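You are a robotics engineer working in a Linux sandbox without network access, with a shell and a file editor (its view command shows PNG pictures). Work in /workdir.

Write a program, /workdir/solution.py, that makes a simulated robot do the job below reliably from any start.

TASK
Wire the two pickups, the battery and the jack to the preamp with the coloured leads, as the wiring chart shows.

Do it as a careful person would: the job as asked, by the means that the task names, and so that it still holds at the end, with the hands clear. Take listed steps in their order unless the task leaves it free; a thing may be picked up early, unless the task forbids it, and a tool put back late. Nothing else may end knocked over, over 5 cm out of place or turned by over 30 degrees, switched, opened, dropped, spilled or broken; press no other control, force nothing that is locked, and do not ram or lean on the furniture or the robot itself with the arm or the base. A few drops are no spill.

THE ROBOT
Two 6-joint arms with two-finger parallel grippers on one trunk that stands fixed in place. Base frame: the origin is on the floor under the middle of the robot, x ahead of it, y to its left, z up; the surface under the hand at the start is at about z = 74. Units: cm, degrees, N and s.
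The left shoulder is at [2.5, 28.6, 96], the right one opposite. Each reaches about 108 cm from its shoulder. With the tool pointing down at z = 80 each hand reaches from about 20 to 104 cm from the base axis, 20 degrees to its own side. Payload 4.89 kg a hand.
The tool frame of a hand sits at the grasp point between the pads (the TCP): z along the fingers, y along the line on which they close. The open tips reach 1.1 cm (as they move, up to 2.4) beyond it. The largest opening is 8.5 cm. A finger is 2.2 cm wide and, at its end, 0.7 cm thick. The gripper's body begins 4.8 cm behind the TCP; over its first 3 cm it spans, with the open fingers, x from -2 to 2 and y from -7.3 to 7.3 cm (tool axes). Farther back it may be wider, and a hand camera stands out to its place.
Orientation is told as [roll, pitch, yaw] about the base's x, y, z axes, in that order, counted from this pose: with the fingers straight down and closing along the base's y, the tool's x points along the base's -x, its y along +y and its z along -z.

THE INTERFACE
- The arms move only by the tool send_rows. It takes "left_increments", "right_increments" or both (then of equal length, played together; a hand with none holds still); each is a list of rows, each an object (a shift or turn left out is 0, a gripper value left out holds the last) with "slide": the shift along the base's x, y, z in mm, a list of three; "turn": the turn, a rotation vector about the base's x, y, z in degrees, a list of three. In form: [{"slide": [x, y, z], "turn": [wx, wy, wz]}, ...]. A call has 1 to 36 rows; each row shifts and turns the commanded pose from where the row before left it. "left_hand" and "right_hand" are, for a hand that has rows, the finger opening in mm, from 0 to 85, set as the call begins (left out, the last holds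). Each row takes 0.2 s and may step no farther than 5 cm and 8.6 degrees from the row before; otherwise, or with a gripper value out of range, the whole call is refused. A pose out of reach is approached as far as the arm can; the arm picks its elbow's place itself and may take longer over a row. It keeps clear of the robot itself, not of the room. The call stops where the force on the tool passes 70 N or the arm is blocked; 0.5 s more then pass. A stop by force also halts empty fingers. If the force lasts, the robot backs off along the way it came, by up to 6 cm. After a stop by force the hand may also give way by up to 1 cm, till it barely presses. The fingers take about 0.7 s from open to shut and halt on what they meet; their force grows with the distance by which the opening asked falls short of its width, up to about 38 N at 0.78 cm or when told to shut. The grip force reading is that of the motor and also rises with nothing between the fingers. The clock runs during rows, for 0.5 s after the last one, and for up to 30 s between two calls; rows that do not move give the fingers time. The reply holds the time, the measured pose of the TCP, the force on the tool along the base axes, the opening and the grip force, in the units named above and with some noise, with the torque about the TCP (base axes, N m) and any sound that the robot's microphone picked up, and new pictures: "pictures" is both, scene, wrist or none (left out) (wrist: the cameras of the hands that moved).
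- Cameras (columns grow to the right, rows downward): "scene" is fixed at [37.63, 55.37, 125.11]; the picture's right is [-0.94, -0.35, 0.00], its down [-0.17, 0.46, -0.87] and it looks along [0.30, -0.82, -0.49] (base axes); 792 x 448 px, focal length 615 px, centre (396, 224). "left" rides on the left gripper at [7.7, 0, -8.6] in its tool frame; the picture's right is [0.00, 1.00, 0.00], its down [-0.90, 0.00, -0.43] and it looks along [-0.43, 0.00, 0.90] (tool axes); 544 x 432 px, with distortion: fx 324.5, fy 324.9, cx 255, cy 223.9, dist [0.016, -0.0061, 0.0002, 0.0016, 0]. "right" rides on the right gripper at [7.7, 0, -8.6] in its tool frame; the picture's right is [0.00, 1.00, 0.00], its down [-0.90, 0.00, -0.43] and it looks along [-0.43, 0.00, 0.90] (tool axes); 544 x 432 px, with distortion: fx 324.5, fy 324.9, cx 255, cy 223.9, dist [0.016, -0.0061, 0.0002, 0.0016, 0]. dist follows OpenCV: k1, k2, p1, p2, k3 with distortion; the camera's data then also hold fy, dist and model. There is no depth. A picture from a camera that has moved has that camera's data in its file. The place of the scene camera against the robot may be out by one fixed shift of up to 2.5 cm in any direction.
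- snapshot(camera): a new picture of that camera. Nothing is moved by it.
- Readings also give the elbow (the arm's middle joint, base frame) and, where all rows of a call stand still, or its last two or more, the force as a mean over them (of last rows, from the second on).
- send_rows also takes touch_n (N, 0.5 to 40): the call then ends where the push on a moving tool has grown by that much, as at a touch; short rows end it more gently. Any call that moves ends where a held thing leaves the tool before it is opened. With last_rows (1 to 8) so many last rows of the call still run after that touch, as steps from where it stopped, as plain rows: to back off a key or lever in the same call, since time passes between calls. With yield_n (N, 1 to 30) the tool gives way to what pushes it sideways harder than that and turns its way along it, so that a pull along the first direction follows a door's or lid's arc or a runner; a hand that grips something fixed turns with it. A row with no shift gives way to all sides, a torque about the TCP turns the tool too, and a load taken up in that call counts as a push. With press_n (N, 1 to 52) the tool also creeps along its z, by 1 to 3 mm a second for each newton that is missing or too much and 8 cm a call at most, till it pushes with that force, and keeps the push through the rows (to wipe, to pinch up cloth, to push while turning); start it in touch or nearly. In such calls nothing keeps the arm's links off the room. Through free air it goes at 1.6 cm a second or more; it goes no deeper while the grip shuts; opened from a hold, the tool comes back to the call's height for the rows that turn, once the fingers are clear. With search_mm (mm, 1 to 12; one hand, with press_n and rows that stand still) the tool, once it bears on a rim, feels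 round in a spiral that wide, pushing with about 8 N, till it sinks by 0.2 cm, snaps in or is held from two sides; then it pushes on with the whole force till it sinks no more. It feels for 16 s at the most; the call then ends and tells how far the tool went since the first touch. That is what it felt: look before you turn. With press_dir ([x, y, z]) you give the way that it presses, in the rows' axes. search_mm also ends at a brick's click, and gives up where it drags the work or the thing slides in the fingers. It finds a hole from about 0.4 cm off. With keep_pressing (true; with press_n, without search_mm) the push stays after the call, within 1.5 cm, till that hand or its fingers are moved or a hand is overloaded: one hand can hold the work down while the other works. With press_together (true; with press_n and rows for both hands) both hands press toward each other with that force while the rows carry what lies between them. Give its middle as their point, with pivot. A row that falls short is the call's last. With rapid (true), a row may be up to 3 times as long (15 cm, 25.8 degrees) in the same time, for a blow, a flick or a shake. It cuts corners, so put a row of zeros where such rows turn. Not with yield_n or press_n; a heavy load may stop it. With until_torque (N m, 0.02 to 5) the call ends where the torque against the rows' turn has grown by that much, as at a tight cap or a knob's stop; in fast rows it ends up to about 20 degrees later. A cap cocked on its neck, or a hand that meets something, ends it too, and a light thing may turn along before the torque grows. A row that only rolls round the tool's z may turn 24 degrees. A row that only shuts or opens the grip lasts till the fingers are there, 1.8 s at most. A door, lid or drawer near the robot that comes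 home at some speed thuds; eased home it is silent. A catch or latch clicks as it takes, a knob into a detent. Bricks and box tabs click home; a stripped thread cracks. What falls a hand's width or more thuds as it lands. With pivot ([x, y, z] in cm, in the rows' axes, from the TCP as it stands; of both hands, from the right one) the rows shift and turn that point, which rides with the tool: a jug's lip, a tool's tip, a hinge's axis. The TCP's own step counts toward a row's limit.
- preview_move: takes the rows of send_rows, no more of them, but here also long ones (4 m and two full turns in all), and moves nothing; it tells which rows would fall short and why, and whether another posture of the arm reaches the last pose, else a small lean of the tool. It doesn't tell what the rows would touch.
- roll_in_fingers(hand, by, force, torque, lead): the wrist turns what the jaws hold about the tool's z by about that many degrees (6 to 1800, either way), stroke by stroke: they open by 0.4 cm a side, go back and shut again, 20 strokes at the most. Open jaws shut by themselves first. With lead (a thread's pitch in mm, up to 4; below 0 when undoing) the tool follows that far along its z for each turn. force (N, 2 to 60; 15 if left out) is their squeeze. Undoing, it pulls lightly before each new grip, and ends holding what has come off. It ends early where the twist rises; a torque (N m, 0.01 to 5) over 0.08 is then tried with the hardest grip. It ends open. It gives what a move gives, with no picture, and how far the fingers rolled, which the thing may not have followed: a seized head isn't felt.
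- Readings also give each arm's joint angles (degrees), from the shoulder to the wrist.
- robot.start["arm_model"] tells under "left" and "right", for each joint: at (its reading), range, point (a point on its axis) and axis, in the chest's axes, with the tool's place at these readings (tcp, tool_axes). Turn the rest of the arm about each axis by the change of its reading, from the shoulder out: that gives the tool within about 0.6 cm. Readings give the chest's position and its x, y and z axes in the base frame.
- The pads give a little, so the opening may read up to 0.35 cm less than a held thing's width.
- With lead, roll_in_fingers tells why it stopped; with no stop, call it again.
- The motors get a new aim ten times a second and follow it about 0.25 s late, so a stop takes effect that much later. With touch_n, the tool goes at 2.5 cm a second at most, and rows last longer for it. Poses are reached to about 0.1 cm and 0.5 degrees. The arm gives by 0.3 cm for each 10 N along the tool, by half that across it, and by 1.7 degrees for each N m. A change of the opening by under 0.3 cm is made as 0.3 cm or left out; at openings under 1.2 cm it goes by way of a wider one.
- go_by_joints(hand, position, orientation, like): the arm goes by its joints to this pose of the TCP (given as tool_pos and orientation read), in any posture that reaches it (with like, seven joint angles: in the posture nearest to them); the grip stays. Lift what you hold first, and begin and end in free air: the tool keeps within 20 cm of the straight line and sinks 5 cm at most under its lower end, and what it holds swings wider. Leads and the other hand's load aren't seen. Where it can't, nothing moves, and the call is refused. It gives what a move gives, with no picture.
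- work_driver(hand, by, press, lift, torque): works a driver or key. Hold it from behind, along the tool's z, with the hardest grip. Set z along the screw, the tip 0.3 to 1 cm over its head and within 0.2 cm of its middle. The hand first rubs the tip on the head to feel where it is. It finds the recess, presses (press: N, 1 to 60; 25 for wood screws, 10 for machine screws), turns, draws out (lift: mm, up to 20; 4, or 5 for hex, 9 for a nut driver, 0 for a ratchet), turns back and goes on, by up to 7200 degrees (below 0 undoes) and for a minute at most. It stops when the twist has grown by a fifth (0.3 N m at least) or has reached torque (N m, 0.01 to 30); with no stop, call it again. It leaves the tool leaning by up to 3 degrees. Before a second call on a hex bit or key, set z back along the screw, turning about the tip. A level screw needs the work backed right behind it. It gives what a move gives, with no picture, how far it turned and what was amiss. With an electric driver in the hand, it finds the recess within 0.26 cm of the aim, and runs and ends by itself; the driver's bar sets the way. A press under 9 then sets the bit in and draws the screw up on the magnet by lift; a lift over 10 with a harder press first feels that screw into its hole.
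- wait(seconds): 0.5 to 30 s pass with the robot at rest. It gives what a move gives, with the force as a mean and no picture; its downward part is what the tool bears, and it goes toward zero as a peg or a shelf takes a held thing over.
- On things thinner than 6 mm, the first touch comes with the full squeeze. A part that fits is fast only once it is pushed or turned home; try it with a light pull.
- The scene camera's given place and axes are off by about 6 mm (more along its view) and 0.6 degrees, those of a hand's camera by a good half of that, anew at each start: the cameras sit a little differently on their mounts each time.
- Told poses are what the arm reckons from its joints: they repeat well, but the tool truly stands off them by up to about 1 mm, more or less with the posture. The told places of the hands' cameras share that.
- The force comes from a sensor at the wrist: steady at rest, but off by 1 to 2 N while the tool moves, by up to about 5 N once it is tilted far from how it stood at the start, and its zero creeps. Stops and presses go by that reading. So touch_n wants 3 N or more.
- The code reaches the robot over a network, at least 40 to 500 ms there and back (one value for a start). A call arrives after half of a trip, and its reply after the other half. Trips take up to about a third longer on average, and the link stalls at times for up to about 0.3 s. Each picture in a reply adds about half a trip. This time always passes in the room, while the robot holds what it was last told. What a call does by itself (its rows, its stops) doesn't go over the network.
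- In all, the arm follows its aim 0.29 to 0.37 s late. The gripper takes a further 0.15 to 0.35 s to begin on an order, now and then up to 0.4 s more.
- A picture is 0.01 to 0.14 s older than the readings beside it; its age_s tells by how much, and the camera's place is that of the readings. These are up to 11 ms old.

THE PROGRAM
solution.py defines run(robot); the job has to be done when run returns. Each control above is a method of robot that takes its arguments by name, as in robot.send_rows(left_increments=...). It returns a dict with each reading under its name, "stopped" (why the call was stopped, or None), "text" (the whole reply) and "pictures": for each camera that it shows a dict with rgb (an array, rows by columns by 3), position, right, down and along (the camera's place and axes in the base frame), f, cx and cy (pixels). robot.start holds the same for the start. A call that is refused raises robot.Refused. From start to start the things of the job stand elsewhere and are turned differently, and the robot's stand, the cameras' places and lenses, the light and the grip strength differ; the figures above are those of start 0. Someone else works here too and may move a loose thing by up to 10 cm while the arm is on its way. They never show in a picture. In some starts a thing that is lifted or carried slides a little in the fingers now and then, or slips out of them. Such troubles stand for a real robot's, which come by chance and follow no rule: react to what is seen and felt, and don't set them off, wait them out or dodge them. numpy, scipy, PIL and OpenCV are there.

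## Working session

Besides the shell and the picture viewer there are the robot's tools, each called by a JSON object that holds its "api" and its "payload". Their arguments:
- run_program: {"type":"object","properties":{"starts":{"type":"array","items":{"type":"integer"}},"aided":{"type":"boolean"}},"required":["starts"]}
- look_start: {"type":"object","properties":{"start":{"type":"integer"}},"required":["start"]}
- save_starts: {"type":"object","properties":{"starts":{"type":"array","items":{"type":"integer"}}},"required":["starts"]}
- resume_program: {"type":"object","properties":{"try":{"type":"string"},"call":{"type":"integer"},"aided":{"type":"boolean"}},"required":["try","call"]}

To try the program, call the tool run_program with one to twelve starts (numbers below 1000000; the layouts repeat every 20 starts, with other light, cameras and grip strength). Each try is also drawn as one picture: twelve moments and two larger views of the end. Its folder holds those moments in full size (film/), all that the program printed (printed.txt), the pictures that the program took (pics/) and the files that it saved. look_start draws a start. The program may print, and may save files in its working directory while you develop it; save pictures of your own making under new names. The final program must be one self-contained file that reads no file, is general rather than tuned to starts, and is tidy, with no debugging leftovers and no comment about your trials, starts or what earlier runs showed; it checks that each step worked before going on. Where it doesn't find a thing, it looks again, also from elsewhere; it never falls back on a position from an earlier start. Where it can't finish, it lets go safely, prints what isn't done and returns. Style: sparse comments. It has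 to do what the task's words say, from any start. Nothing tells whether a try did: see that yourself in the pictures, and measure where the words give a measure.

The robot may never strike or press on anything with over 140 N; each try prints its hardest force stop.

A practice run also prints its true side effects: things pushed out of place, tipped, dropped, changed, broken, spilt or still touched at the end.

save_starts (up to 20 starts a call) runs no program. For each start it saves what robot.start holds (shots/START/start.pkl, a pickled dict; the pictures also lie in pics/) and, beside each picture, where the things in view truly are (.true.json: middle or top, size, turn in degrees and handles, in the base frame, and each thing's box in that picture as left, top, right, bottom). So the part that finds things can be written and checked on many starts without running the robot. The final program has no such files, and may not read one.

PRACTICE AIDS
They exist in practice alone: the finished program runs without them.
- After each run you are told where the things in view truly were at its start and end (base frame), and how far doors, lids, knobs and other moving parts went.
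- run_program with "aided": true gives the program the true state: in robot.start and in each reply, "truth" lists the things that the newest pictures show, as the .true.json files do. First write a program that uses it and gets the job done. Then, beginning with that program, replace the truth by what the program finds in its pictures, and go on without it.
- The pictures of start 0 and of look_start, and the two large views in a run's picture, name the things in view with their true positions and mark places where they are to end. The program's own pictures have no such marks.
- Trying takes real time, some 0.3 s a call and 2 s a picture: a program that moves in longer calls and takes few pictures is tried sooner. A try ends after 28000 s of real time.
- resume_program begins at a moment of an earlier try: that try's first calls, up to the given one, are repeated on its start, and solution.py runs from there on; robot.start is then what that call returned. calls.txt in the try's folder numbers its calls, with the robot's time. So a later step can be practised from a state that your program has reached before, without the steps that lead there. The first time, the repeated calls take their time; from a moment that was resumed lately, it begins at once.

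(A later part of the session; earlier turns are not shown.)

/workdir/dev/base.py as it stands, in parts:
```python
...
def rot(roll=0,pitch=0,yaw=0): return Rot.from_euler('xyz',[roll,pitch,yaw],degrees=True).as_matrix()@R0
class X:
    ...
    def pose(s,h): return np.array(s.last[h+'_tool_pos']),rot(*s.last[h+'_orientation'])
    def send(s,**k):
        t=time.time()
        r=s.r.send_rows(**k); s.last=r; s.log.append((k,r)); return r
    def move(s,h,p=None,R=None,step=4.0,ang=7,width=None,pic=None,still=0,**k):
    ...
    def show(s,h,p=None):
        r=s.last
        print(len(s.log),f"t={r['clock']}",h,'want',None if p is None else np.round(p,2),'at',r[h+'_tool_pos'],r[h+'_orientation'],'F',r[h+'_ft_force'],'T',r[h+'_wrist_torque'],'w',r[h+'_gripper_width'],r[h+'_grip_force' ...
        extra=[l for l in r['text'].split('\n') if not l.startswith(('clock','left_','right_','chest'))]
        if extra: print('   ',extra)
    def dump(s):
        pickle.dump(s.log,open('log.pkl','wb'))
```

View /workdir/tmp/a.png

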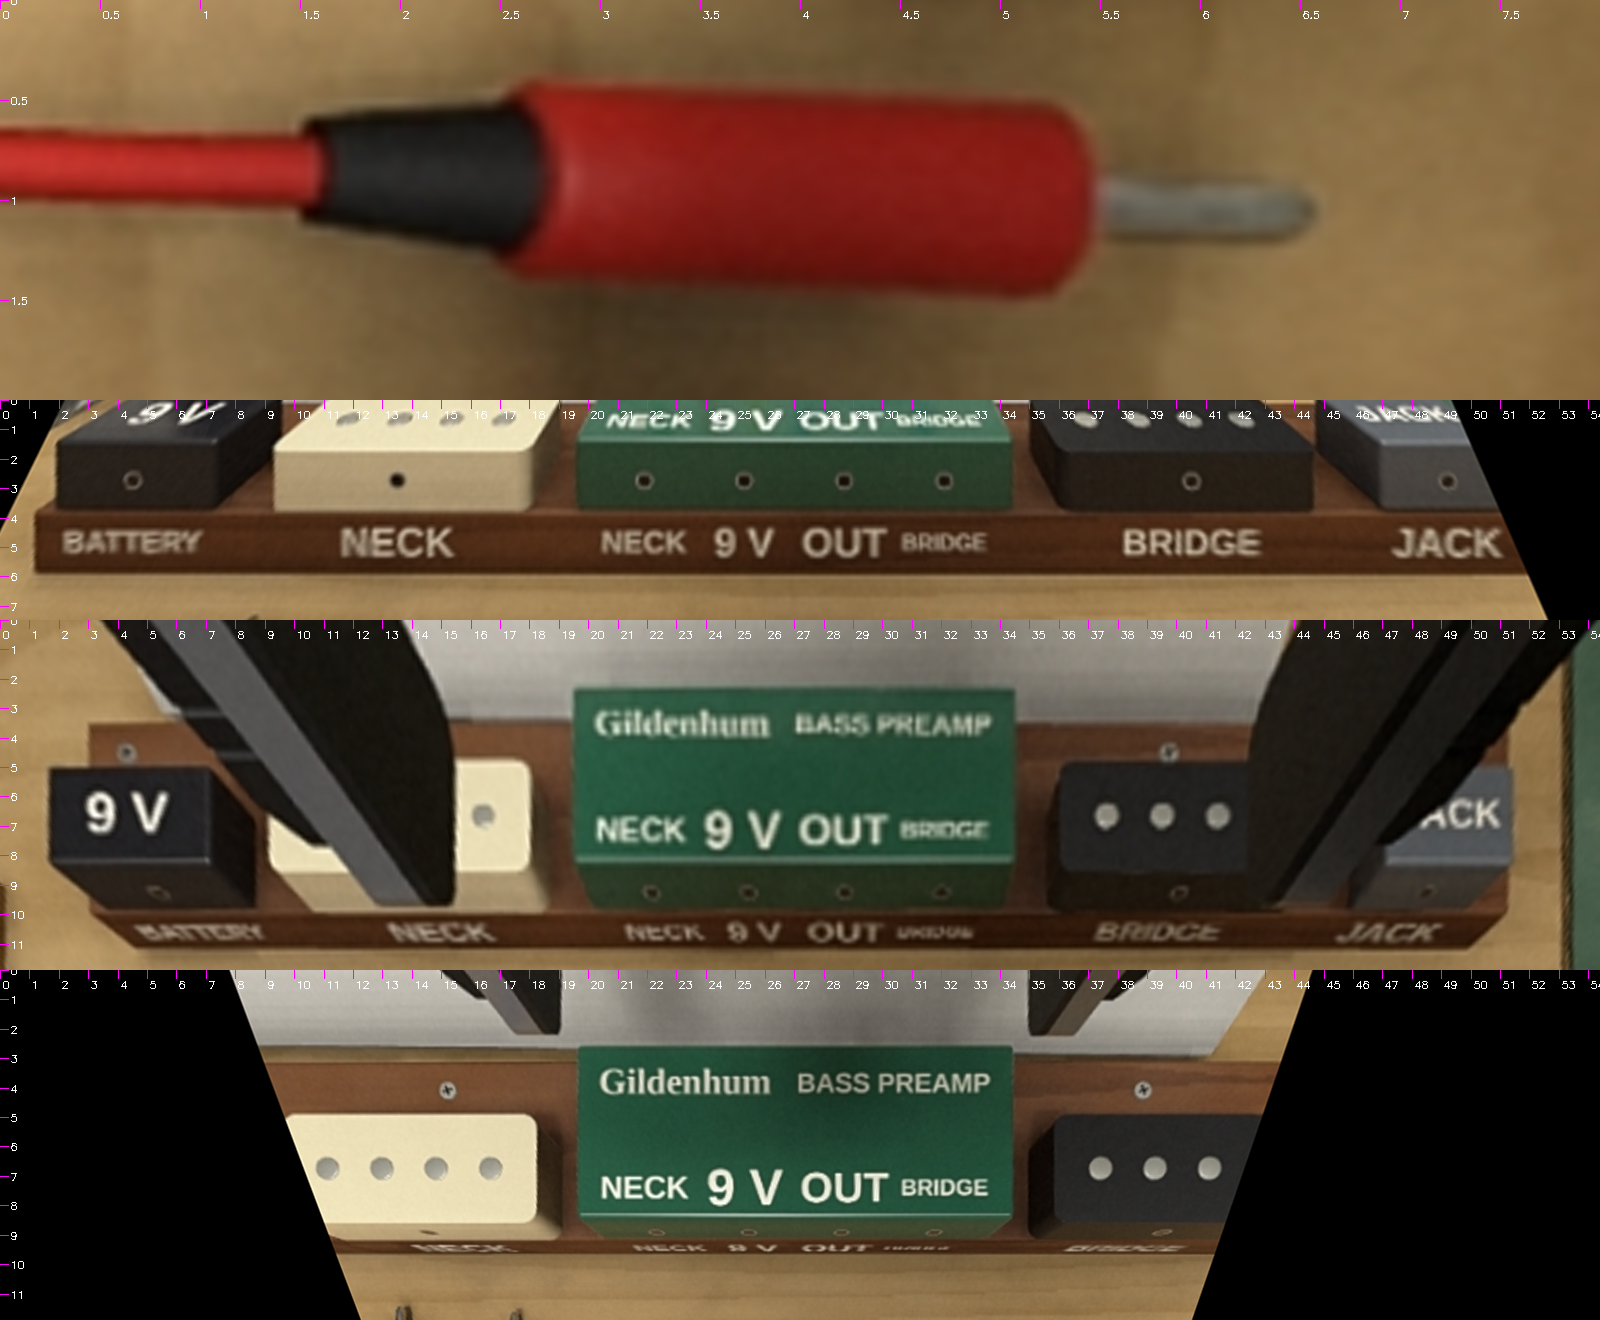

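```bash
cd /workdir; sed -i "s/if not l.startswith(('clock','left_','right_','chest'))/if not l.startswith(('clock','left_','right_','chest','left joints','right joints','stopped in'))/; s/,r\['stopped'\])/,(r['stopped'] or '')[:70])/" dev/base.py; cat dev/base.py > solution.py; cat >> solution.py <<'EOF'
def tr(x,name='red plug'):
    print('     truth',[(t['centre'],t['yaw'],t['tilt']) for t in x.last.get('truth',[]) if t['name']==name] if isinstance(x.last.get('truth'),list) else x.last.get('truth'))
def run(robot):
    x=X(robot)
    x.move('left',[55,35,105])
    h='right'
    R=rot(yaw=-3)
    x.move(h,[65.9,-14.58,82],R,width=25)
    x.move(h,[65.9,-14.58,76.55],R,step=2,pic='wrist',still=2)
    x.move(h,None,None,width=0,still=6,pic='wrist');tr(x)
    x.move(h,[65.9,-14.58,82],R,pic='wrist');tr(x)
    z=77.274+2.05
    x.move(h,[72.6,-8.276,z],rot(),pic='wrist',still=2);tr(x)
    x.move(h,[73.3,-8.276,z],rot(),pic='wrist',still=2);tr(x)
    for k in range(1,14):
        x.send(right_increments=[dict(slide=[1.5,0,0])]+[dict(slide=[0,0,0])]*3,pictures='wrist');x.show(h);tr(x)
        if abs(x.last['right_ft_force'][0])>45: break
    x.move(h,None,None,width=20,still=5,pic='wrist');tr(x)
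    x.move(h,x.pose(h)[0]+[0,0,5],None,pic='wrist');tr(x)
    x.move(h,x.pose(h)[0]+[0,0,5],None,width=85,pic='wrist');tr(x)
    x.dump()
EOF
```

```text
(no output)
```

{"api": "run_program", "payload": {"starts": [0], "aided": true}}

```text
start 0: the program ran to its end; ended at 47 s after 23 calls; force stops 0; side effects: none; picture: runs/004_start0/film.png
truly, at the start (base frame, cm): green lead middle [58.4, -33.2, 74.2]; green plug middle [66.9, -25.9, 74.5], turned -62.0 degrees; green plug middle [69.2, -30.1, 74.5], turned -62.0 degrees; red lead middle [55.3, -16.5, 74.2]; red plug middle [66.3, -14.6, 74.5], turned -93.0 degrees; red plug middle [66.1, -19.4, 74.5], turned -93.0 degrees; yellow lead middle [48.1, 4.0, 74.2]; yellow plug middle [59.1, 5.9, 74.5], turned -93.0 degrees; yellow plug middle [58.8, 1.0, 74.5], turned -93.0 degrees; blue lead middle [60.7, 4.9, 74.2]; blue plug middle [71.7, 6.7, 74.5], turned -93.0 degrees; blue plug middle [71.5, 2.0, 74.5], turned -93.0 degrees; knurled ring nut middle [62.4, 23.5, 75.8], turned 90.0 degrees; knurled ring nut middle [66.8, 23.5, 75.8], turned 90.0 degrees; knurled ring nut middle [71.2, 23.5, 75.8], turned 90.0 degrees; hex jack nut middle [75.6, 23.5, 75.8], turned 90.0 degrees
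truly, at the end (base frame, cm): green lead middle [58.4, -33.2, 74.2]; green plug middle [66.9, -25.9, 74.5], turned -62.0 degrees; green plug middle [69.2, -30.1, 74.5], turned -62.0 degrees; red lead middle [61.8, -9.1, 75.0]; red plug middle [75.2, -8.3, 77.3], turned -90.0 degrees; red plug middle [66.4, -19.8, 74.5], turned -130.0 degrees; yellow lead middle [48.1, 4.0, 74.2]; yellow plug middle [59.1, 5.9, 74.5], turned -93.0 degrees; yellow plug middle [58.8, 1.0, 74.5], turned -93.0 degrees; blue lead middle [60.7, 4.9, 74.2]; blue plug middle [71.7, 6.7, 74.5], turned -93.0 degrees; blue plug middle [71.5, 2.0, 74.5], turned -93.0 degrees; wiring chart middle [94.6, -6.6, 87.3], turned -91.0 degrees; brass washer middle [62.4, 29.1, 75.7], turned 90.0 degrees; brass washer middle [66.8, 29.1, 75.7], turned 90.0 degrees; knurled ring nut middle [62.4, 23.5, 75.8], turned 90.0 degrees
 -90.0, 90), ([66.3, -19.7, 74.5], -125.0, 90)]
12 t=24.6 right want None at [74.0, -8.29, 79.37] [0.2, 0.1, 0.3] F [-4.1, 0.5, 1.2] T [0.03, 0.05, 0.0] w 1.0 38.0 
     truth [([74.4, -8.3, 77.3], -90.0, 90), ([66.4, -19.7, 74.5], -126.0, 90)]
13 t=26.5 right want None at [74.07, -8.31, 79.35] [0.2, 0.1, 0.2] F [-6.1, 0.0, 3.0] T [0.01, 0.01, -0.01] w 1.0 37.9 
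     truth [([74.5, -8.3, 77.3], -90.0, 90), ([66.4, -19.7, 74.5], -126.0, 90)]
14 t=28.4 right want None at [74.28, -8.28, 79.36] [0.1, 0.1, 0.2] F [-4.9, -0.6, 1.5] T [0.05, 0.01, -0.01] w 1.0 37.9 
     truth [([74.7, -8.3, 77.3], -90.0, 90), ([66.4, -19.7, 74.5], -127.0, 90)]
15 t=30.3 right want None at [74.37, -8.29, 79.35] [0.2, 0.1, 0.2] F [-6.4, -0.4, 3.8] T [0.06, 0.0, -0.01] w 1.0 38.0 
     truth [([74.7, -8.3, 77.3], -90.0, 90), ([66.4, -19.7, 74.5], -127.0, 90)]
16 t=32.2 right want None at [74.43, -8.31, 79.36] [0.1, 0.3, 0.2] F [-8.8, -1.0, 2.7] T [0.03, 0.08, -0.04] w 1.0 38.1 
     truth [([74.8, -8.3, 77.3], -90.0, 90), ([66.4, -19.7, 74.5], -128.0, 90)]
17 t=34.1 right want None at [74.51, -8.29, 79.37] [0.0, 0.4, 0.1] F [-12.4, -2.3, 5.4] T [0.0, 0.06, -0.07] w 1.0 37.7 
     truth [([74.9, -8.3, 77.3], -90.0, 90), ([66.4, -19.7, 74.5], -128.0, 90)]
18 t=36.0 right want None at [74.56, -8.3, 79.37] [0.1, 0.5, 0.2] F [-14.2, -0.7, 5.5] T [0.05, 0.14, -0.02] w 1.0 37.9 
     truth [([74.9, -8.3, 77.3], -90.0, 90), ([66.4, -19.7, 74.5], -128.0, 90)]
19 t=37.9 right want None at [74.65, -8.3, 79.39] [0.1, 0.7, 0.2] F [-17.3, -1.7, 5.8] T [0.03, 0.17, -0.05] w 1.0 37.8 
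     truth [([75.0, -8.3, 77.3], -90.0, 90), ([66.4, -19.7, 74.5], -128.0, 90)]
20 t=39.7 right want None at [74.85, -8.28, 79.37] [0.1, 0.5, 0.2] F [-14.1, -1.6, 5.0] T [-0.03, 0.14, -0.05] w 1.0 37.8 
     truth [([75.2, -8.3, 77.3], -90.0, 90), ([66.4, -19.8, 74.5], -130.0, 90)]
21 t=42.8 right want [74.85 -8.28 79.37] at [74.85, -8.29, 79.38] [0.1, 0.6, 0.2] F [-0.3, -0.1, 0.1] T [0.02, -0.04, 0.0] w 2.04 0.1 
     truth [([75.2, -8.3, 77.3], -90.0, 90), ([66.4, -19.8, 74.5], -130.0, 90)]
22 t=44.3 right want [74.85 -8.29 84.38] at [75.27, -8.27, 84.32] [0.3, 0.1, 0.2] F [0.5, 0.1, -0.2] T [-0.01, 0.09, -0.01] w 2.04 0.1 
     truth [([75.2, -8.3, 77.3], -90.0, 90), ([66.4, -19.8, 74.5], -130.0, 90)]
23 t=46.5 right want [75.27 -8.27 89.32] at [75.27, -8.22, 89.32] [0.3, 0.0, 0.2] F [0.2, -0.1, -0.1] T [0.04, 0.03, -0.01] w 8.52 0.1 
     truth [([75.2, -8.3, 77.3], -90.0, 90), ([66.4, -19.8, 74.5], -130.0, 90)]
```

```bash
cd /workdir; d=$(ls -d runs/* | tail -1); cut -c1-220 $d/printed.txt; ls $d/pics/*right.png | wc -l
```

```text
1 t=2.1 left want [ 55.  35. 105.] at [55.01, 35.05, 104.99] [-0.2, -0.1, 0.0] F [0.3, 0.1, 0.3] T [-0.01, 0.03, -0.01] w 8.52 0.1 
2 t=4.8 right want [ 65.9  -14.58  82.  ] at [65.93, -14.56, 81.98] [-0.3, -0.2, -2.9] F [-0.3, -0.4, 0.4] T [0.09, -0.06, 0.0] w 2.57 0.0 
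3 t=6.8 right want [ 65.9  -14.58  76.55] at [65.88, -14.58, 76.55] [0.3, 0.0, -2.9] F [0.3, 0.1, 0.5] T [-0.01, 0.05, 0.02] w 2.57 0.1 
4 t=9.9 right want [ 65.88 -14.58  76.55] at [65.88, -14.58, 76.56] [0.3, 0.0, -2.9] F [0.4, 0.1, 0.7] T [0.01, 0.06, 0.01] w 1.0 37.9 
     truth [([66.3, -14.6, 74.5], -93.0, 90), ([66.1, -19.4, 74.5], -93.0, 90)]
5 t=11.4 right want [ 65.9  -14.58  82.  ] at [65.93, -14.54, 81.99] [0.2, 0.3, -3.4] F [0.6, -0.2, 0.3] T [0.04, 0.08, -0.02] w 1.0 37.9 
     truth [([66.3, -14.6, 79.9], -93.0, 90), ([66.1, -19.5, 74.5], -93.0, 90)]
6 t=13.5 right want [72.6  -8.28 79.32] at [72.57, -8.31, 79.31] [-0.3, -0.2, 0.2] F [0.0, -0.9, 0.1] T [0.13, 0.0, 0.0] w 1.0 37.7 
     truth [([72.9, -8.4, 77.2], -90.0, 90), ([66.3, -19.6, 74.5], -122.0, 90)]
7 t=15.2 right want [73.3  -8.28 79.32] at [73.28, -8.28, 79.29] [0.2, 0.0, 0.2] F [-0.5, 0.1, 0.3] T [0.0, -0.08, -0.01] w 1.0 37.7 
     truth [([73.7, -8.3, 77.2], -90.0, 90), ([66.3, -19.7, 74.5], -124.0, 90)]
8 t=17.0 right want None at [73.51, -8.31, 79.29] [0.2, 0.0, 0.2] F [-0.4, 0.1, -0.1] T [-0.01, -0.06, 0.01] w 1.0 37.5 
     truth [([73.9, -8.3, 77.2], -90.0, 90), ([66.3, -19.7, 74.5], -125.0, 90)]
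9 t=18.9 right want None at [73.61, -8.26, 79.29] [0.2, 0.0, 0.2] F [-0.4, 0.0, 0.1] T [-0.01, -0.05, 0.0] w 1.0 38.0 
     truth [([74.0, -8.3, 77.2], -90.0, 90), ([66.3, -19.7, 74.5], -125.0, 90)]
10 t=20.8 right want None at [73.77, -8.27, 79.31] [0.2, 0.0, 0.2] F [-0.6, -0.2, 0.5] T [-0.04, -0.02, -0.02] w 1.0 38.0 
     truth [([74.1, -8.3, 77.2], -90.0, 90), ([66.3, -19.7, 74.5], -125.0, 90)]
11 t=22.8 right want None at [73.86, -8.29, 79.35] [0.2, 0.0, 0.3] F [-1.5, 1.1, 1.6] T [0.01, -0.06, 0.0] w 1.0 37.8 
     truth [([74.2, -8.3, 77.3], -90.0, 90), ([66.3, -19.7, 74.5], -125.0, 90)]
12 t=24.6 right want None at [74.0, -8.29, 79.37] [0.2, 0.1, 0.3] F [-4.1, 0.5, 1.2] T [0.03, 0.05, 0.0] w 1.0 38.0 
     truth [([74.4, -8.3, 77.3], -90.0, 90), ([66.4, -19.7, 74.5], -126.0, 90)]
13 t=26.5 right want None at [74.07, -8.31, 79.35] [0.2, 0.1, 0.2] F [-6.1, 0.0, 3.0] T [0.01, 0.01, -0.01] w 1.0 37.9 
     truth [([74.5, -8.3, 77.3], -90.0, 90), ([66.4, -19.7, 74.5], -126.0, 90)]
14 t=28.4 right want None at [74.28, -8.28, 79.36] [0.1, 0.1, 0.2] F [-4.9, -0.6, 1.5] T [0.05, 0.01, -0.01] w 1.0 37.9 
     truth [([74.7, -8.3, 77.3], -90.0, 90), ([66.4, -19.7, 74.5], -127.0, 90)]
15 t=30.3 right want None at [74.37, -8.29, 79.35] [0.2, 0.1, 0.2] F [-6.4, -0.4, 3.8] T [0.06, 0.0, -0.01] w 1.0 38.0 
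     truth [([74.7, -8.3, 77.3], -90.0, 90), ([66.4, -19.7, 74.5], -127.0, 90)]
16 t=32.2 right want None at [74.43, -8.31, 79.36] [0.1, 0.3, 0.2] F [-8.8, -1.0, 2.7] T [0.03, 0.08, -0.04] w 1.0 38.1 
     truth [([74.8, -8.3, 77.3], -90.0, 90), ([66.4, -19.7, 74.5], -128.0, 90)]
17 t=34.1 right want None at [74.51, -8.29, 79.37] [0.0, 0.4, 0.1] F [-12.4, -2.3, 5.4] T [0.0, 0.06, -0.07] w 1.0 37.7 
     truth [([74.9, -8.3, 77.3], -90.0, 90), ([66.4, -19.7, 74.5], -128.0, 90)]
18 t=36.0 right want None at [74.56, -8.3, 79.37] [0.1, 0.5, 0.2] F [-14.2, -0.7, 5.5] T [0.05, 0.14, -0.02] w 1.0 37.9 
     truth [([74.9, -8.3, 77.3], -90.0, 90), ([66.4, -19.7, 74.5], -128.0, 90)]
19 t=37.9 right want None at [74.65, -8.3, 79.39] [0.1, 0.7, 0.2] F [-17.3, -1.7, 5.8] T [0.03, 0.17, -0.05] w 1.0 37.8 
     truth [([75.0, -8.3, 77.3], -90.0, 90), ([66.4, -19.7, 74.5], -128.0, 90)]
20 t=39.7 right want None at [74.85, -8.28, 79.37] [0.1, 0.5, 0.2] F [-14.1, -1.6, 5.0] T [-0.03, 0.14, -0.05] w 1.0 37.8 
     truth [([75.2, -8.3, 77.3], -90.0, 90), ([66.4, -19.8, 74.5], -130.0, 90)]
21 t=42.8 right want [74.85 -8.28 79.37] at [74.85, -8.29, 79.38] [0.1, 0.6, 0.2] F [-0.3, -0.1, 0.1] T [0.02, -0.04, 0.0] w 2.04 0.1 
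     truth [([75.2, -8.3, 77.3], -90.0, 90), ([66.4, -19.8, 74.5], -130.0, 90)]
22 t=44.3 right want [74.85 -8.29 84.38] at [75.27, -8.27, 84.32] [0.3, 0.1, 0.2] F [0.5, 0.1, -0.2] T [-0.01, 0.09, -0.01] w 2.04 0.1 
     truth [([75.2, -8.3, 77.3], -90.0, 90), ([66.4, -19.8, 74.5], -130.0, 90)]
23 t=46.5 right want [75.27 -8.27 89.32] at [75.27, -8.22, 89.32] [0.3, 0.0, 0.2] F [0.2, -0.1, -0.1] T [0.04, 0.03, -0.01] w 8.52 0.1 
     truth [([75.2, -8.3, 77.3], -90.0, 90), ([66.4, -19.8, 74.5], -130.0, 90)]
22
```

```bash
cd /workdir; python3 - <<'EOF'
import cv2, numpy as np, glob
fs=sorted(glob.glob('runs/004_start0/pics/*right.png'))
ims=[cv2.resize(cv2.imread(fs[k])[170:432,180:330],None,fx=2.6,fy=2.6,interpolation=cv2.INTER_CUBIC) for k in (1,2,3,4,5,9,14,18,19,20)]
cv2.imwrite('tmp/a.png',np.vstack([np.hstack(ims[:5]),np.hstack(ims[5:])]))
EOF
cat dev/base.py > solution.py; cat >> solution.py <<'EOF'
def tr(x,name='red plug'):
    print('     truth',[(t['centre'],t['yaw'],t['tilt']) for t in x.last.get('truth',[]) if t['name']==name][:1])
def run(robot):
    x=X(robot);h='right'
    for k in range(1,10):
        x.send(right_increments=[dict(slide=[1.,0,0])]+[dict(slide=[0,0,0])]*3,pictures='wrist');x.show(h);tr(x)
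        if abs(x.last['right_ft_force'][0])>45: break
    for k in range(1,22):
        x.send(right_increments=[dict(slide=[-1.5,0,0])]+[dict(slide=[0,0,0])]*3,pictures='wrist');x.show(h);tr(x)
    x.dump()
EOF
```

```text
(no output)
```

{"api": "resume_program", "payload": {"try": "runs/004_start0", "call": 20, "aided": true}}

```text
start 0: the program ran to its end; ended at 97 s after 30 calls; force stops 0; side effects: wr red lead a is still touched; picture: runs/005_start0/film.png
truly, at the start (base frame, cm): green lead middle [58.4, -33.2, 74.2]; green plug middle [66.9, -25.9, 74.5], turned -62.0 degrees; green plug middle [69.2, -30.1, 74.5], turned -62.0 degrees; red lead middle [55.3, -16.5, 74.2]; red plug middle [66.3, -14.6, 74.5], turned -93.0 degrees; red plug middle [66.1, -19.4, 74.5], turned -93.0 degrees; yellow lead middle [48.1, 4.0, 74.2]; yellow plug middle [59.1, 5.9, 74.5], turned -93.0 degrees; yellow plug middle [58.8, 1.0, 74.5], turned -93.0 degrees; blue lead middle [60.7, 4.9, 74.2]; blue plug middle [71.7, 6.7, 74.5], turned -93.0 degrees; blue plug middle [71.5, 2.0, 74.5], turned -93.0 degrees; knurled ring nut middle [62.4, 23.5, 75.8], turned 90.0 degrees; knurled ring nut middle [66.8, 23.5, 75.8], turned 90.0 degrees; knurled ring nut middle [71.2, 23.5, 75.8], turned 90.0 degrees; hex jack nut middle [75.6, 23.5, 75.8], turned 90.0 degrees
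truly, at the end (base frame, cm): green lead middle [58.4, -33.2, 74.2]; green plug middle [66.9, -25.9, 74.5], turned -62.0 degrees; green plug middle [69.2, -30.1, 74.5], turned -62.0 degrees; red lead middle [60.9, -9.0, 74.9]; red plug middle [73.3, -8.3, 77.3], turned -90.0 degrees; red plug middle [66.5, -19.8, 74.5], turned -134.0 degrees; yellow lead middle [48.1, 4.0, 74.2]; yellow plug middle [59.1, 5.9, 74.5], turned -93.0 degrees; yellow plug middle [58.8, 1.0, 74.5], turned -93.0 degrees; blue lead middle [60.7, 4.9, 74.2]; blue plug middle [71.7, 6.7, 74.5], turned -93.0 degrees; blue plug middle [71.5, 2.0, 74.5], turned -93.0 degrees; wiring chart middle [94.6, -6.6, 87.3], turned -91.0 degrees; brass washer middle [62.4, 29.1, 75.7], turned 90.0 degrees; knurled ring nut middle [71.2, 23.5, 75.8], turned 90.0 degrees; hex jack nut middle [75.6, 23.5, 75.8], turned 90.0 degrees
 77.3], -90.0, 91)]
16 t=70.0 right want None at [75.1, -8.28, 79.26] [0.2, 0.2, 0.2] F [-0.2, 0.0, -0.2] T [0.07, 0.12, 0.01] w 1.0 37.8 
     truth [([75.4, -8.3, 77.2], -90.0, 92)]
17 t=71.9 right want None at [75.1, -8.28, 79.26] [0.2, 0.1, 0.3] F [3.4, 1.3, -2.7] T [0.07, 0.08, 0.01] w 1.0 38.1 
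     truth [([75.4, -8.3, 77.2], -90.0, 92)]
18 t=73.9 right want None at [75.09, -8.28, 79.25] [0.2, -0.1, 0.2] F [6.9, 0.4, -3.5] T [0.06, 0.03, 0.01] w 1.0 37.6 
     truth [([75.4, -8.3, 77.2], -90.0, 92)]
19 t=75.7 right want None at [75.08, -8.29, 79.25] [0.3, -0.4, 0.3] F [13.5, 2.8, -4.4] T [0.12, -0.06, 0.05] w 1.0 37.4 
     truth [([75.4, -8.3, 77.2], -90.0, 92)]
20 t=77.7 right want None at [75.07, -8.31, 79.26] [0.3, -0.5, 0.2] F [17.6, 2.2, -4.8] T [0.11, -0.1, 0.05] w 1.0 37.7 
     truth [([75.4, -8.3, 77.2], -90.0, 92)]
21 t=79.6 right want None at [75.05, -8.31, 79.26] [0.4, -0.7, 0.3] F [20.6, 3.3, -5.3] T [0.13, -0.14, 0.07] w 1.0 37.7 
     truth [([75.4, -8.3, 77.2], -90.0, 92)]
22 t=81.5 right want None at [74.33, -8.28, 79.27] [0.2, -0.1, 0.2] F [4.6, 0.5, -2.2] T [0.05, 0.02, 0.02] w 1.0 37.7 
     truth [([74.6, -8.3, 77.2], -90.0, 92)]
23 t=83.4 right want None at [74.25, -8.3, 79.25] [0.2, -0.2, 0.2] F [4.9, -0.2, -1.0] T [0.05, -0.02, 0.0] w 1.0 38.7 
     truth [([74.6, -8.3, 77.2], -90.0, 92)]
24 t=85.3 right want None at [73.92, -8.28, 79.28] [0.2, 0.1, 0.2] F [-0.1, 0.1, -2.0] T [0.07, 0.18, 0.0] w 1.0 38.3 
    ['heard: pop']
     truth [([74.2, -8.3, 77.3], -90.0, 91)]
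25 t=87.2 right want None at [73.8, -8.23, 79.3] [0.2, 0.0, 0.2] F [0.4, -0.5, 0.1] T [0.1, 0.06, -0.01] w 1.0 37.3 
     truth [([74.1, -8.2, 77.3], -90.0, 91)]
26 t=89.1 right want None at [73.62, -8.28, 79.28] [0.2, 0.0, 0.2] F [0.6, -0.5, 0.1] T [0.09, 0.08, 0.0] w 1.0 37.5 
     truth [([73.9, -8.3, 77.3], -90.0, 91)]
27 t=91.0 right want None at [73.54, -8.32, 79.28] [0.2, 0.0, 0.2] F [0.6, -0.1, 0.3] T [0.05, 0.08, 0.0] w 1.0 38.0 
     truth [([73.8, -8.3, 77.3], -90.0, 91)]
28 t=92.9 right want None at [73.3, -8.3, 79.27] [0.2, 0.0, 0.2] F [0.7, -0.1, 0.7] T [0.03, 0.1, 0.0] w 1.0 37.9 
     truth [([73.6, -8.3, 77.2], -90.0, 91)]
29 t=94.8 right want None at [73.2, -8.34, 79.26] [0.2, 0.0, 0.2] F [0.6, -0.1, 0.0] T [0.04, 0.1, 0.0] w 1.0 37.7 
     truth [([73.5, -8.3, 77.2], -90.0, 91)]
30 t=96.7 right want None at [73.02, -8.26, 79.29] [0.2, 0.0, 0.2] F [0.2, -0.4, -0.2] T [0.08, 0.03, -0.02] w 1.0 37.9 
     truth [([73.3, -8.3, 77.3], -90.0, 91)]
```

```bash
cd /workdir; d=$(ls -d runs/* | tail -1); cut -c1-220 $d/printed.txt | sed 's/want None//' | paste -sd' ' | sed 's/\])\] /\n/g; s/ \+/ /g' | cut -c1-200| head -40
```

```text
1 t=41.6 right at [74.99, -8.28, 79.37] [0.1, 0.5, 0.2] F [-13.7, -0.8, 5.0] T [-0.02, 0.21, -0.03] w 1.0 37.9 ['heard: snap'] truth [([75.3, -8.3, 77.3], -90.0, 90)] 2 t=43.6 right at [75.04, -8.28, 
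```

View /workdir/tmp/a.png

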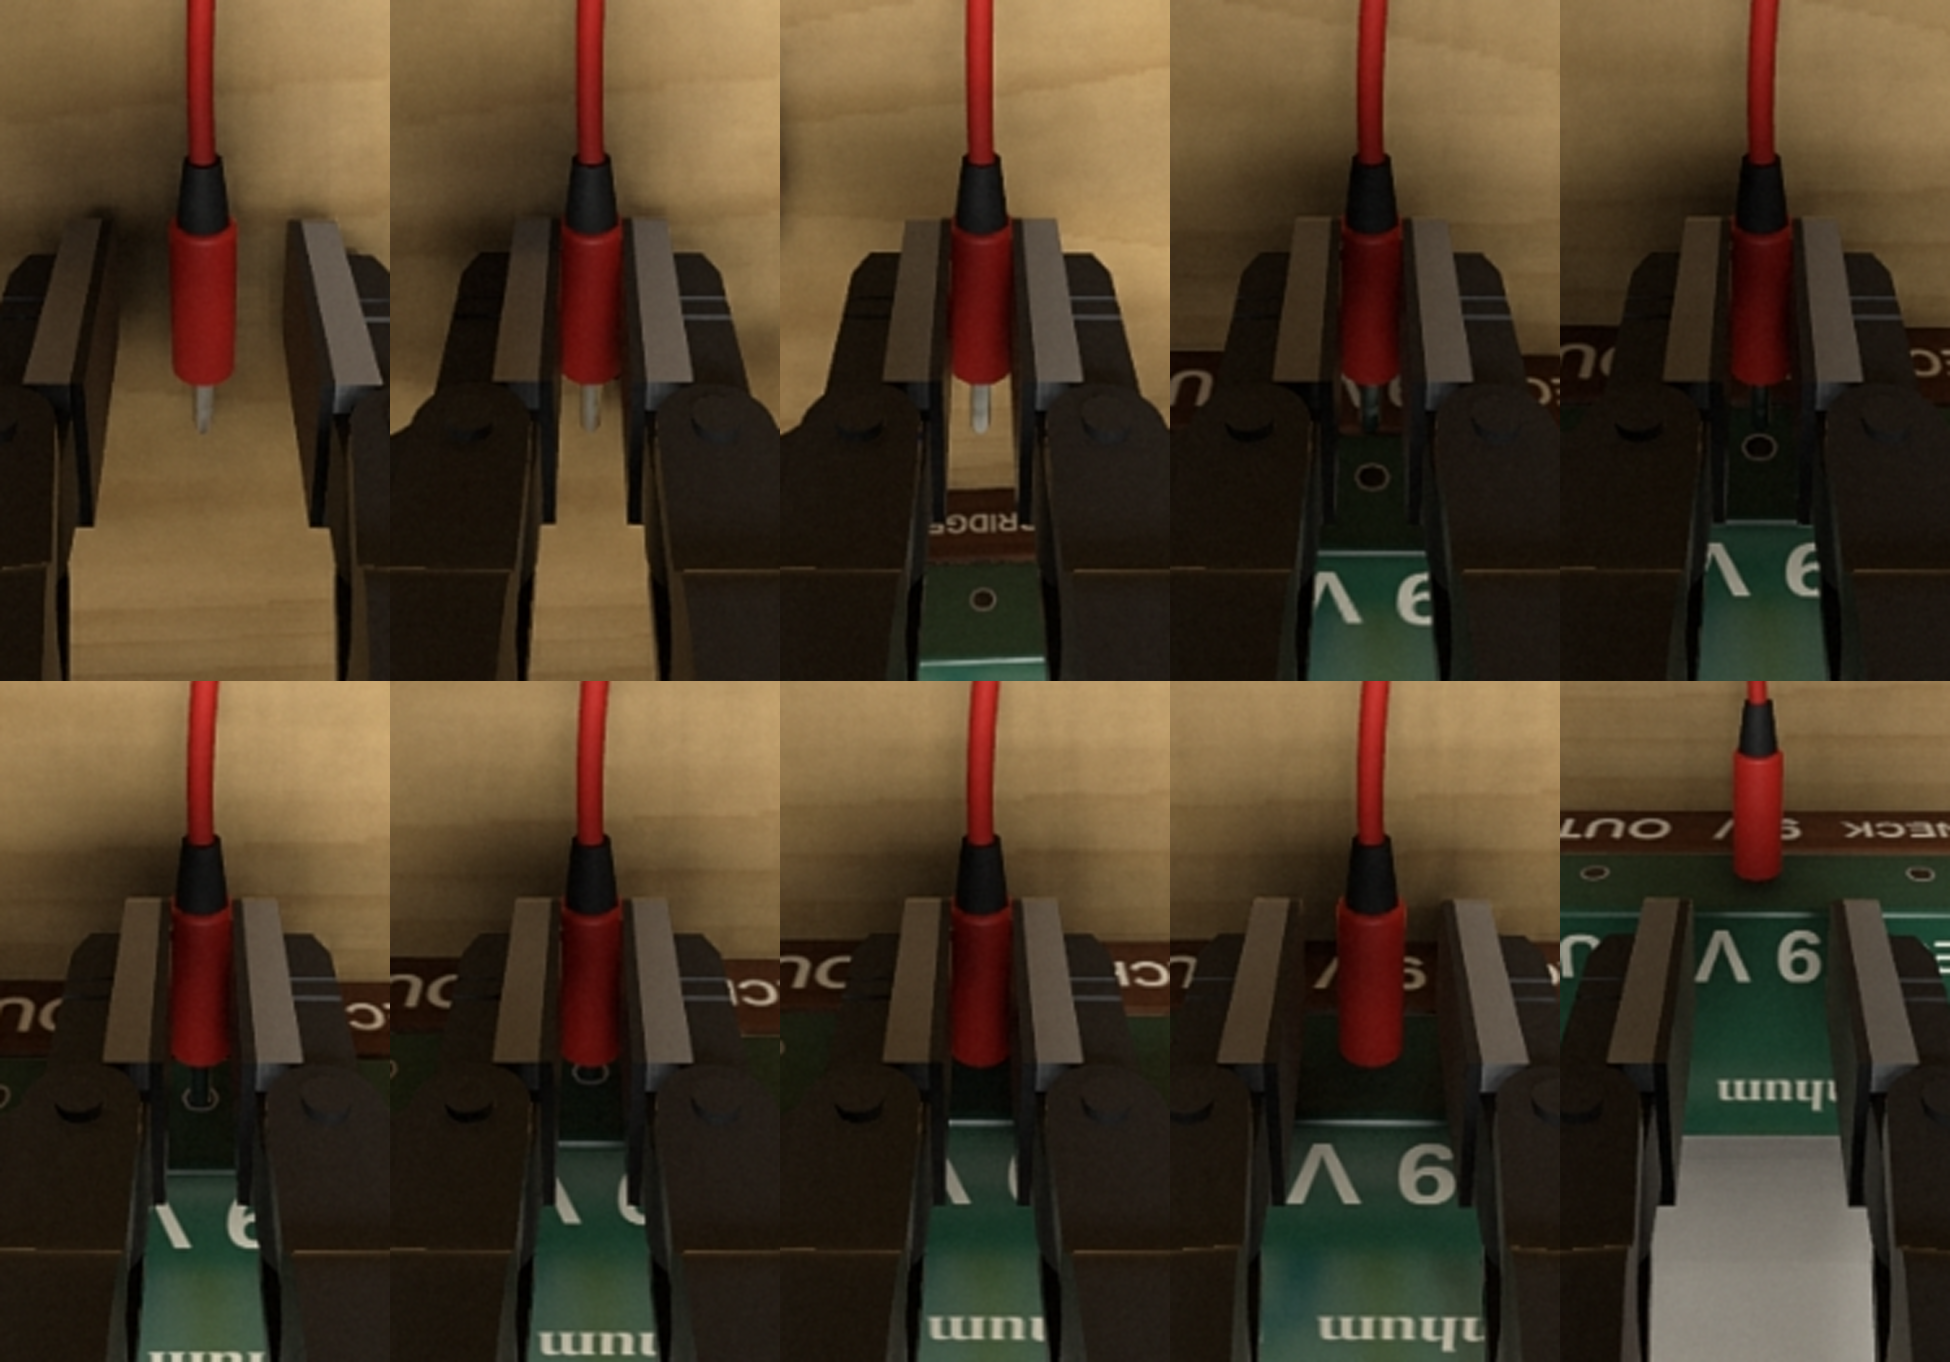

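```bash
cd /workdir; d=$(ls -d runs/* | tail -1); cut -c1-140 $d/printed.txt | sed 's/want None//' | head -32
```

```text
1 t=41.6 right  at [74.99, -8.28, 79.37] [0.1, 0.5, 0.2] F [-13.7, -0.8, 5.0] T [-0.02, 0.21, -0.03] w 1.0 37.9 
    ['heard: snap']
     truth [([75.3, -8.3, 77.3], -90.0, 90)]
2 t=43.6 right  at [75.04, -8.28, 79.37] [0.1, 0.6, 0.2] F [-16.4, -1.1, 5.4] T [0.0, 0.15, -0.06] w 1.0 38.0 
     truth [([75.4, -8.3, 77.3], -90.0, 90)]
3 t=45.5 right  at [75.04, -8.27, 79.37] [0.1, 0.6, 0.2] F [-18.0, -1.7, 5.6] T [0.04, 0.16, -0.07] w 1.0 37.9 
     truth [([75.4, -8.3, 77.3], -90.0, 90)]
4 t=47.4 right  at [75.05, -8.28, 79.37] [0.0, 0.8, 0.1] F [-21.2, -2.9, 6.3] T [0.0, 0.2, -0.08] w 1.0 37.7 
     truth [([75.4, -8.3, 77.3], -90.0, 90)]
5 t=49.3 right  at [75.07, -8.28, 79.36] [0.0, 1.0, 0.2] F [-24.4, -1.9, 6.6] T [0.0, 0.35, -0.07] w 1.0 37.6 
     truth [([75.4, -8.3, 77.3], -90.0, 90)]
6 t=51.2 right  at [75.08, -8.28, 79.35] [0.0, 1.3, 0.1] F [-26.3, -2.6, 5.3] T [-0.02, 0.43, -0.1] w 1.0 37.6 
     truth [([75.4, -8.3, 77.3], -90.0, 90)]
7 t=53.1 right  at [75.11, -8.28, 79.34] [-0.1, 1.6, 0.1] F [-29.2, -3.8, 6.0] T [-0.05, 0.53, -0.11] w 1.0 38.1 
     truth [([75.4, -8.3, 77.3], -90.0, 90)]
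8 t=54.9 right  at [75.12, -8.28, 79.34] [-0.1, 1.6, 0.1] F [-29.3, -4.0, 6.2] T [-0.04, 0.58, -0.12] w 1.0 38.2 
     truth [([75.4, -8.3, 77.3], -90.0, 90)]
9 t=56.8 right  at [75.16, -8.29, 79.32] [0.0, 1.8, 0.1] F [-32.0, -2.4, 6.9] T [-0.05, 0.66, -0.1] w 1.0 38.0 
     truth [([75.4, -8.3, 77.3], -90.0, 90)]
10 t=58.7 right  at [75.16, -8.28, 79.31] [-0.1, 1.7, 0.2] F [-29.3, -3.7, 6.5] T [-0.03, 0.62, -0.07] w 1.0 37.8 
     truth [([75.4, -8.3, 77.3], -90.0, 90)]
11 t=60.6 right  at [75.16, -8.29, 79.3] [0.1, 1.4, 0.2] F [-23.4, -1.6, 5.0] T [0.05, 0.53, -0.06] w 1.0 38.0 
     truth [([75.4, -8.3, 77.3], -90.0, 90)]
12 t=62.5 right  at [75.15, -8.29, 79.3] [0.0, 1.2, 0.2] F [-19.9, -2.3, 4.2] T [0.01, 0.47, -0.05] w 1.0 37.9 
     truth [([75.4, -8.3, 77.3], -90.0, 91)]
13 t=64.3 right  at [75.13, -8.28, 79.28] [0.2, 0.9, 0.2] F [-14.3, 0.0, 3.0] T [0.04, 0.36, -0.01] w 1.0 38.3 
     truth [([75.4, -8.3, 77.3], -90.0, 91)]
14 t=66.2 right  at [75.12, -8.27, 79.27] [0.1, 0.7, 0.2] F [-10.3, -0.7, 2.4] T [0.03, 0.26, -0.03] w 1.0 38.0 
     truth [([75.4, -8.3, 77.3], -90.0, 91)]
15 t=68.1 right  at [75.12, -8.28, 79.27] [0.2, 0.5, 0.2] F [-6.8, 0.3, 1.8] T [0.06, 0.23, 0.0] w 1.0 38.0 
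     truth [([75.4, -8.3, 77.3], -90.0, 91)]
16 t=70.0 right  at [75.1, -8.28, 79.26] [0.2, 0.2, 0.2] F [-0.2, 0.0, -0.2] T [0.07, 0.12, 0.01] w 1.0 37.8 
```

```bash
cd /workdir; cat dev/base.py > solution.py; cat >> solution.py <<'EOF'
def tr(x,name='red plug'):
    print('     truth',[(t['centre'],t['yaw'],t['tilt']) for t in x.last.get('truth',[]) if t['name']==name][:1])
def run(robot):
    x=X(robot);h='right'
    c=np.array([72.6,-8.276,79.324])
    def go(p,n=1,**k):
        nonlocal c
        d=(np.array(p)-c)*10/n
        x.send(right_increments=[dict(slide=list(d))]*n+[dict(slide=[0,0,0])]*2,**k);c=np.array(p,float)
    for dy,dz in ((.1,0),(.15,0),(.2,0),(.25,0),(.3,0),(-.2,0),(0,.2),(0,.25),(0,.3),(0,-.1),(0,-.15),(0,-.2)):
        p=np.array([73.3,-8.29+dy,79.34+dz])
        go(p);go(p+[1.0,0,0],5,pictures='wrist');print(dy,dz,end=' ');x.show(h);tr(x);go(p)
    p=np.array([73.4,-8.29+.25,79.34+.25]);go(p)
    x.send(right_increments=[dict(slide=[0,0,0])]*10,press_n=25,search_mm=5,press_dir=[1,0,0],pictures='wrist');x.show(h);tr(x)
    print(x.last['text'][-600:])
    x.dump()
EOF
```

```text
(no output)
```

{"api": "resume_program", "payload": {"try": "runs/004_start0", "call": 6, "aided": true}}

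```text
start 0: the program ran to its end; ended at 89 s after 38 calls; force stops 0; side effects: wr red lead a is still touched; picture: runs/006_start0/film.png
truly, at the start (base frame, cm): green lead middle [58.4, -33.2, 74.2]; green plug middle [66.9, -25.9, 74.5], turned -62.0 degrees; green plug middle [69.2, -30.1, 74.5], turned -62.0 degrees; red lead middle [55.3, -16.5, 74.2]; red plug middle [66.3, -14.6, 74.5], turned -93.0 degrees; red plug middle [66.1, -19.4, 74.5], turned -93.0 degrees; yellow lead middle [48.1, 4.0, 74.2]; yellow plug middle [59.1, 5.9, 74.5], turned -93.0 degrees; yellow plug middle [58.8, 1.0, 74.5], turned -93.0 degrees; blue lead middle [60.7, 4.9, 74.2]; blue plug middle [71.7, 6.7, 74.5], turned -93.0 degrees; blue plug middle [71.5, 2.0, 74.5], turned -93.0 degrees; knurled ring nut middle [62.4, 23.5, 75.8], turned 90.0 degrees; knurled ring nut middle [66.8, 23.5, 75.8], turned 90.0 degrees; knurled ring nut middle [71.2, 23.5, 75.8], turned 90.0 degrees; hex jack nut middle [75.6, 23.5, 75.8], turned 90.0 degrees
truly, at the end (base frame, cm): green lead middle [58.4, -33.2, 74.2]; green plug middle [66.9, -25.9, 74.5], turned -62.0 degrees; green plug middle [69.2, -30.1, 74.5], turned -62.0 degrees; red lead middle [62.0, -8.9, 75.1]; red plug middle [75.3, -8.3, 77.4], turned -90.0 degrees; red plug middle [66.4, -19.8, 74.5], turned -132.0 degrees; yellow lead middle [48.1, 4.0, 74.2]; yellow plug middle [59.1, 5.9, 74.5], turned -93.0 degrees; yellow plug middle [58.8, 1.0, 74.5], turned -93.0 degrees; blue lead middle [60.7, 4.9, 74.2]; blue plug middle [71.7, 6.7, 74.5], turned -93.0 degrees; blue plug middle [71.5, 2.0, 74.5], turned -93.0 degrees; wiring chart middle [94.6, -6.6, 87.3], turned -91.0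 degrees; brass washer middle [62.4, 29.1, 75.7], turned 90.0 degrees; hex jack nut middle [75.6, 23.5, 75.8], turned 90.0 degrees; brass washer middle [66.8, 29.1, 75.7], turned 90.0 degrees
.3], -90.0, 90)]
0.25 0 11 t=34.4 right want None at [74.23, -8.21, 79.34] [-0.6, 0.0, -0.1] F [-4.3, -5.6, 2.0] T [-0.06, 0.0, -0.16] w 1.0 37.8 
     truth [([74.6, -8.3, 77.3], -90.0, 91)]
0.3 0 14 t=40.1 right want None at [73.65, -8.03, 79.32] [-0.5, 0.8, 0.1] F [-19.4, -3.6, 4.8] T [0.01, 0.29, -0.09] w 1.0 37.9 
     truth [([74.0, -8.0, 77.3], -90.0, 90)]
-0.2 0 17 t=45.7 right want None at [74.08, -8.32, 79.32] [0.0, 0.1, 0.6] F [-5.5, 4.0, 1.3] T [0.17, 0.09, 0.12] w 1.0 37.8 
     truth [([74.4, -8.3, 77.3], -89.0, 90)]
0 0.2 20 t=51.3 right want None at [74.07, -8.28, 79.36] [-0.3, 0.3, 0.3] F [-6.0, 0.3, -2.1] T [0.04, 0.14, 0.01] w 1.0 37.9 
     truth [([74.4, -8.3, 77.3], -90.0, 90)]
0 0.25 23 t=57.0 right want None at [74.08, -8.28, 79.35] [-0.3, 0.4, 0.3] F [-5.8, 0.3, -2.4] T [0.01, 0.2, -0.01] w 1.0 37.7 
     truth [([74.4, -8.3, 77.3], -90.0, 90)]
0 0.3 26 t=62.6 right want None at [73.64, -8.3, 79.68] [-0.5, 0.8, 0.1] F [-19.7, -2.8, 4.2] T [-0.07, 0.27, -0.09] w 1.0 37.8 
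     truth [([74.0, -8.3, 77.6], -90.0, 90)]
0 -0.1 29 t=68.2 right want None at [74.1, -8.3, 79.33] [-0.3, 0.0, 0.3] F [-6.0, 0.3, 2.7] T [0.01, 0.09, 0.01] w 1.0 37.2 
     truth [([74.5, -8.3, 77.3], -90.0, 91)]
0 -0.15 32 t=73.9 right want None at [74.2, -8.29, 79.3] [-0.3, -0.1, 0.2] F [-4.6, -0.2, 2.8] T [0.03, -0.04, 0.0] w 1.0 37.0 
     truth [([74.6, -8.3, 77.2], -90.0, 91)]
0 -0.2 35 t=79.6 right want None at [73.78, -8.29, 79.25] [-0.4, 0.6, 0.2] F [-17.5, -2.8, 5.3] T [0.02, 0.25, -0.07] w 1.0 37.5 
     truth [([74.1, -8.3, 77.2], -90.0, 91)]
38 t=88.7 right want None at [75.04, -8.22, 79.42] [-1.6, 3.5, -0.3] F [-1.8, 0.5, -0.1] T [-0.02, -0.04, 0.01] w 1.0 38.0 stopped in row 10 (right hand): it sank and bears again, or is held fr
    ['the right tool went since the first touch: [1.4, -0.13, -0.12]', 'heard: snap']
     truth [([75.3, -8.3, 77.4], -90.0, 88)]
-0.1]
right_mean force: [-8.38, -1.38, 0.96]
right_wrist_torque: [-0.02, -0.04, 0.01]
right_gripper_width: 1.0
right_grip_force: 38.0
right_joint angles: [16.2, 50.7, 0.0, 67.7, 114.6, 90.6, 16.5]
right_elbow: [37.4, -32.11, 122.89]
right joints allow a turn about the tool's z of: [150.0, -190.0]
the right tool went since the first touch: [1.4, -0.13, -0.12]
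chest position: [0.01, -0.01, 96.01]
chest axes: [[1.0, 0.0, 0.0], [0.0, 1.0, 0.0], [0.0, 0.0, 1.0]]
heard: snap
stopped in row 10 (right hand): it sank and bears again, or is held from two sides; the commanded pose is now the measured one
```

```bash
cd /workdir; d=$(ls -d runs/* | tail -1); cut -c1-150 $d/printed.txt | sed 's/want None//' | head -14
```

```text
0.1 0 2 t=17.5 right  at [74.22, -8.26, 79.34] [-0.4, 0.0, 0.2] F [-4.6, -1.8, 1.7] T [0.0, 0.06, -0.04] w 1.0 38.0 
     truth [([74.6, -8.3, 77.3], -90.0, 90)]
0.15 0 5 t=23.1 right  at [74.21, -8.24, 79.35] [-0.5, 0.0, 0.0] F [-4.8, -3.9, 1.6] T [-0.01, 0.03, -0.1] w 1.0 37.5 
     truth [([74.6, -8.3, 77.3], -90.0, 90)]
0.2 0 8 t=28.8 right  at [74.12, -8.24, 79.35] [-0.5, 0.1, 0.0] F [-6.7, -4.4, 2.3] T [-0.06, 0.02, -0.13] w 1.0 37.6 
     truth [([74.5, -8.3, 77.3], -90.0, 90)]
0.25 0 11 t=34.4 right  at [74.23, -8.21, 79.34] [-0.6, 0.0, -0.1] F [-4.3, -5.6, 2.0] T [-0.06, 0.0, -0.16] w 1.0 37.8 
     truth [([74.6, -8.3, 77.3], -90.0, 91)]
0.3 0 14 t=40.1 right  at [73.65, -8.03, 79.32] [-0.5, 0.8, 0.1] F [-19.4, -3.6, 4.8] T [0.01, 0.29, -0.09] w 1.0 37.9 
     truth [([74.0, -8.0, 77.3], -90.0, 90)]
-0.2 0 17 t=45.7 right  at [74.08, -8.32, 79.32] [0.0, 0.1, 0.6] F [-5.5, 4.0, 1.3] T [0.17, 0.09, 0.12] w 1.0 37.8 
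     truth [([74.4, -8.3, 77.3], -89.0, 90)]
0 0.2 20 t=51.3 right  at [74.07, -8.28, 79.36] [-0.3, 0.3, 0.3] F [-6.0, 0.3, -2.1] T [0.04, 0.14, 0.01] w 1.0 37.9 
     truth [([74.4, -8.3, 77.3], -90.0, 90)]
```

```bash
cd /workdir; cat dev/base.py > solution.py; cat >> solution.py <<'EOF'
def both(x,pl,pr,R,**k):
    a={}
    for h,p in (('left',pl),('right',pr)):
        p0,Q=x.pose(h);d=np.array(p)-p0;w=Rot.from_matrix(R@Q.T).as_rotvec(degrees=True);n=10
        a[h+'_increments']=[dict(slide=list(d*10/n),turn=list(w/n))]*n+[dict(slide=[0,0,0])]*2
    x.send(**a,**k)
def run(robot):
    x=X(robot)
    both(x,[62,16,104],[62,-16,104],rot(pitch=-10),pictures='wrist')
    both(x,[66,16,100],[66,-16,100],rot(pitch=0),pictures='wrist')
    x.dump()
EOF
```

```text
(no output)
```

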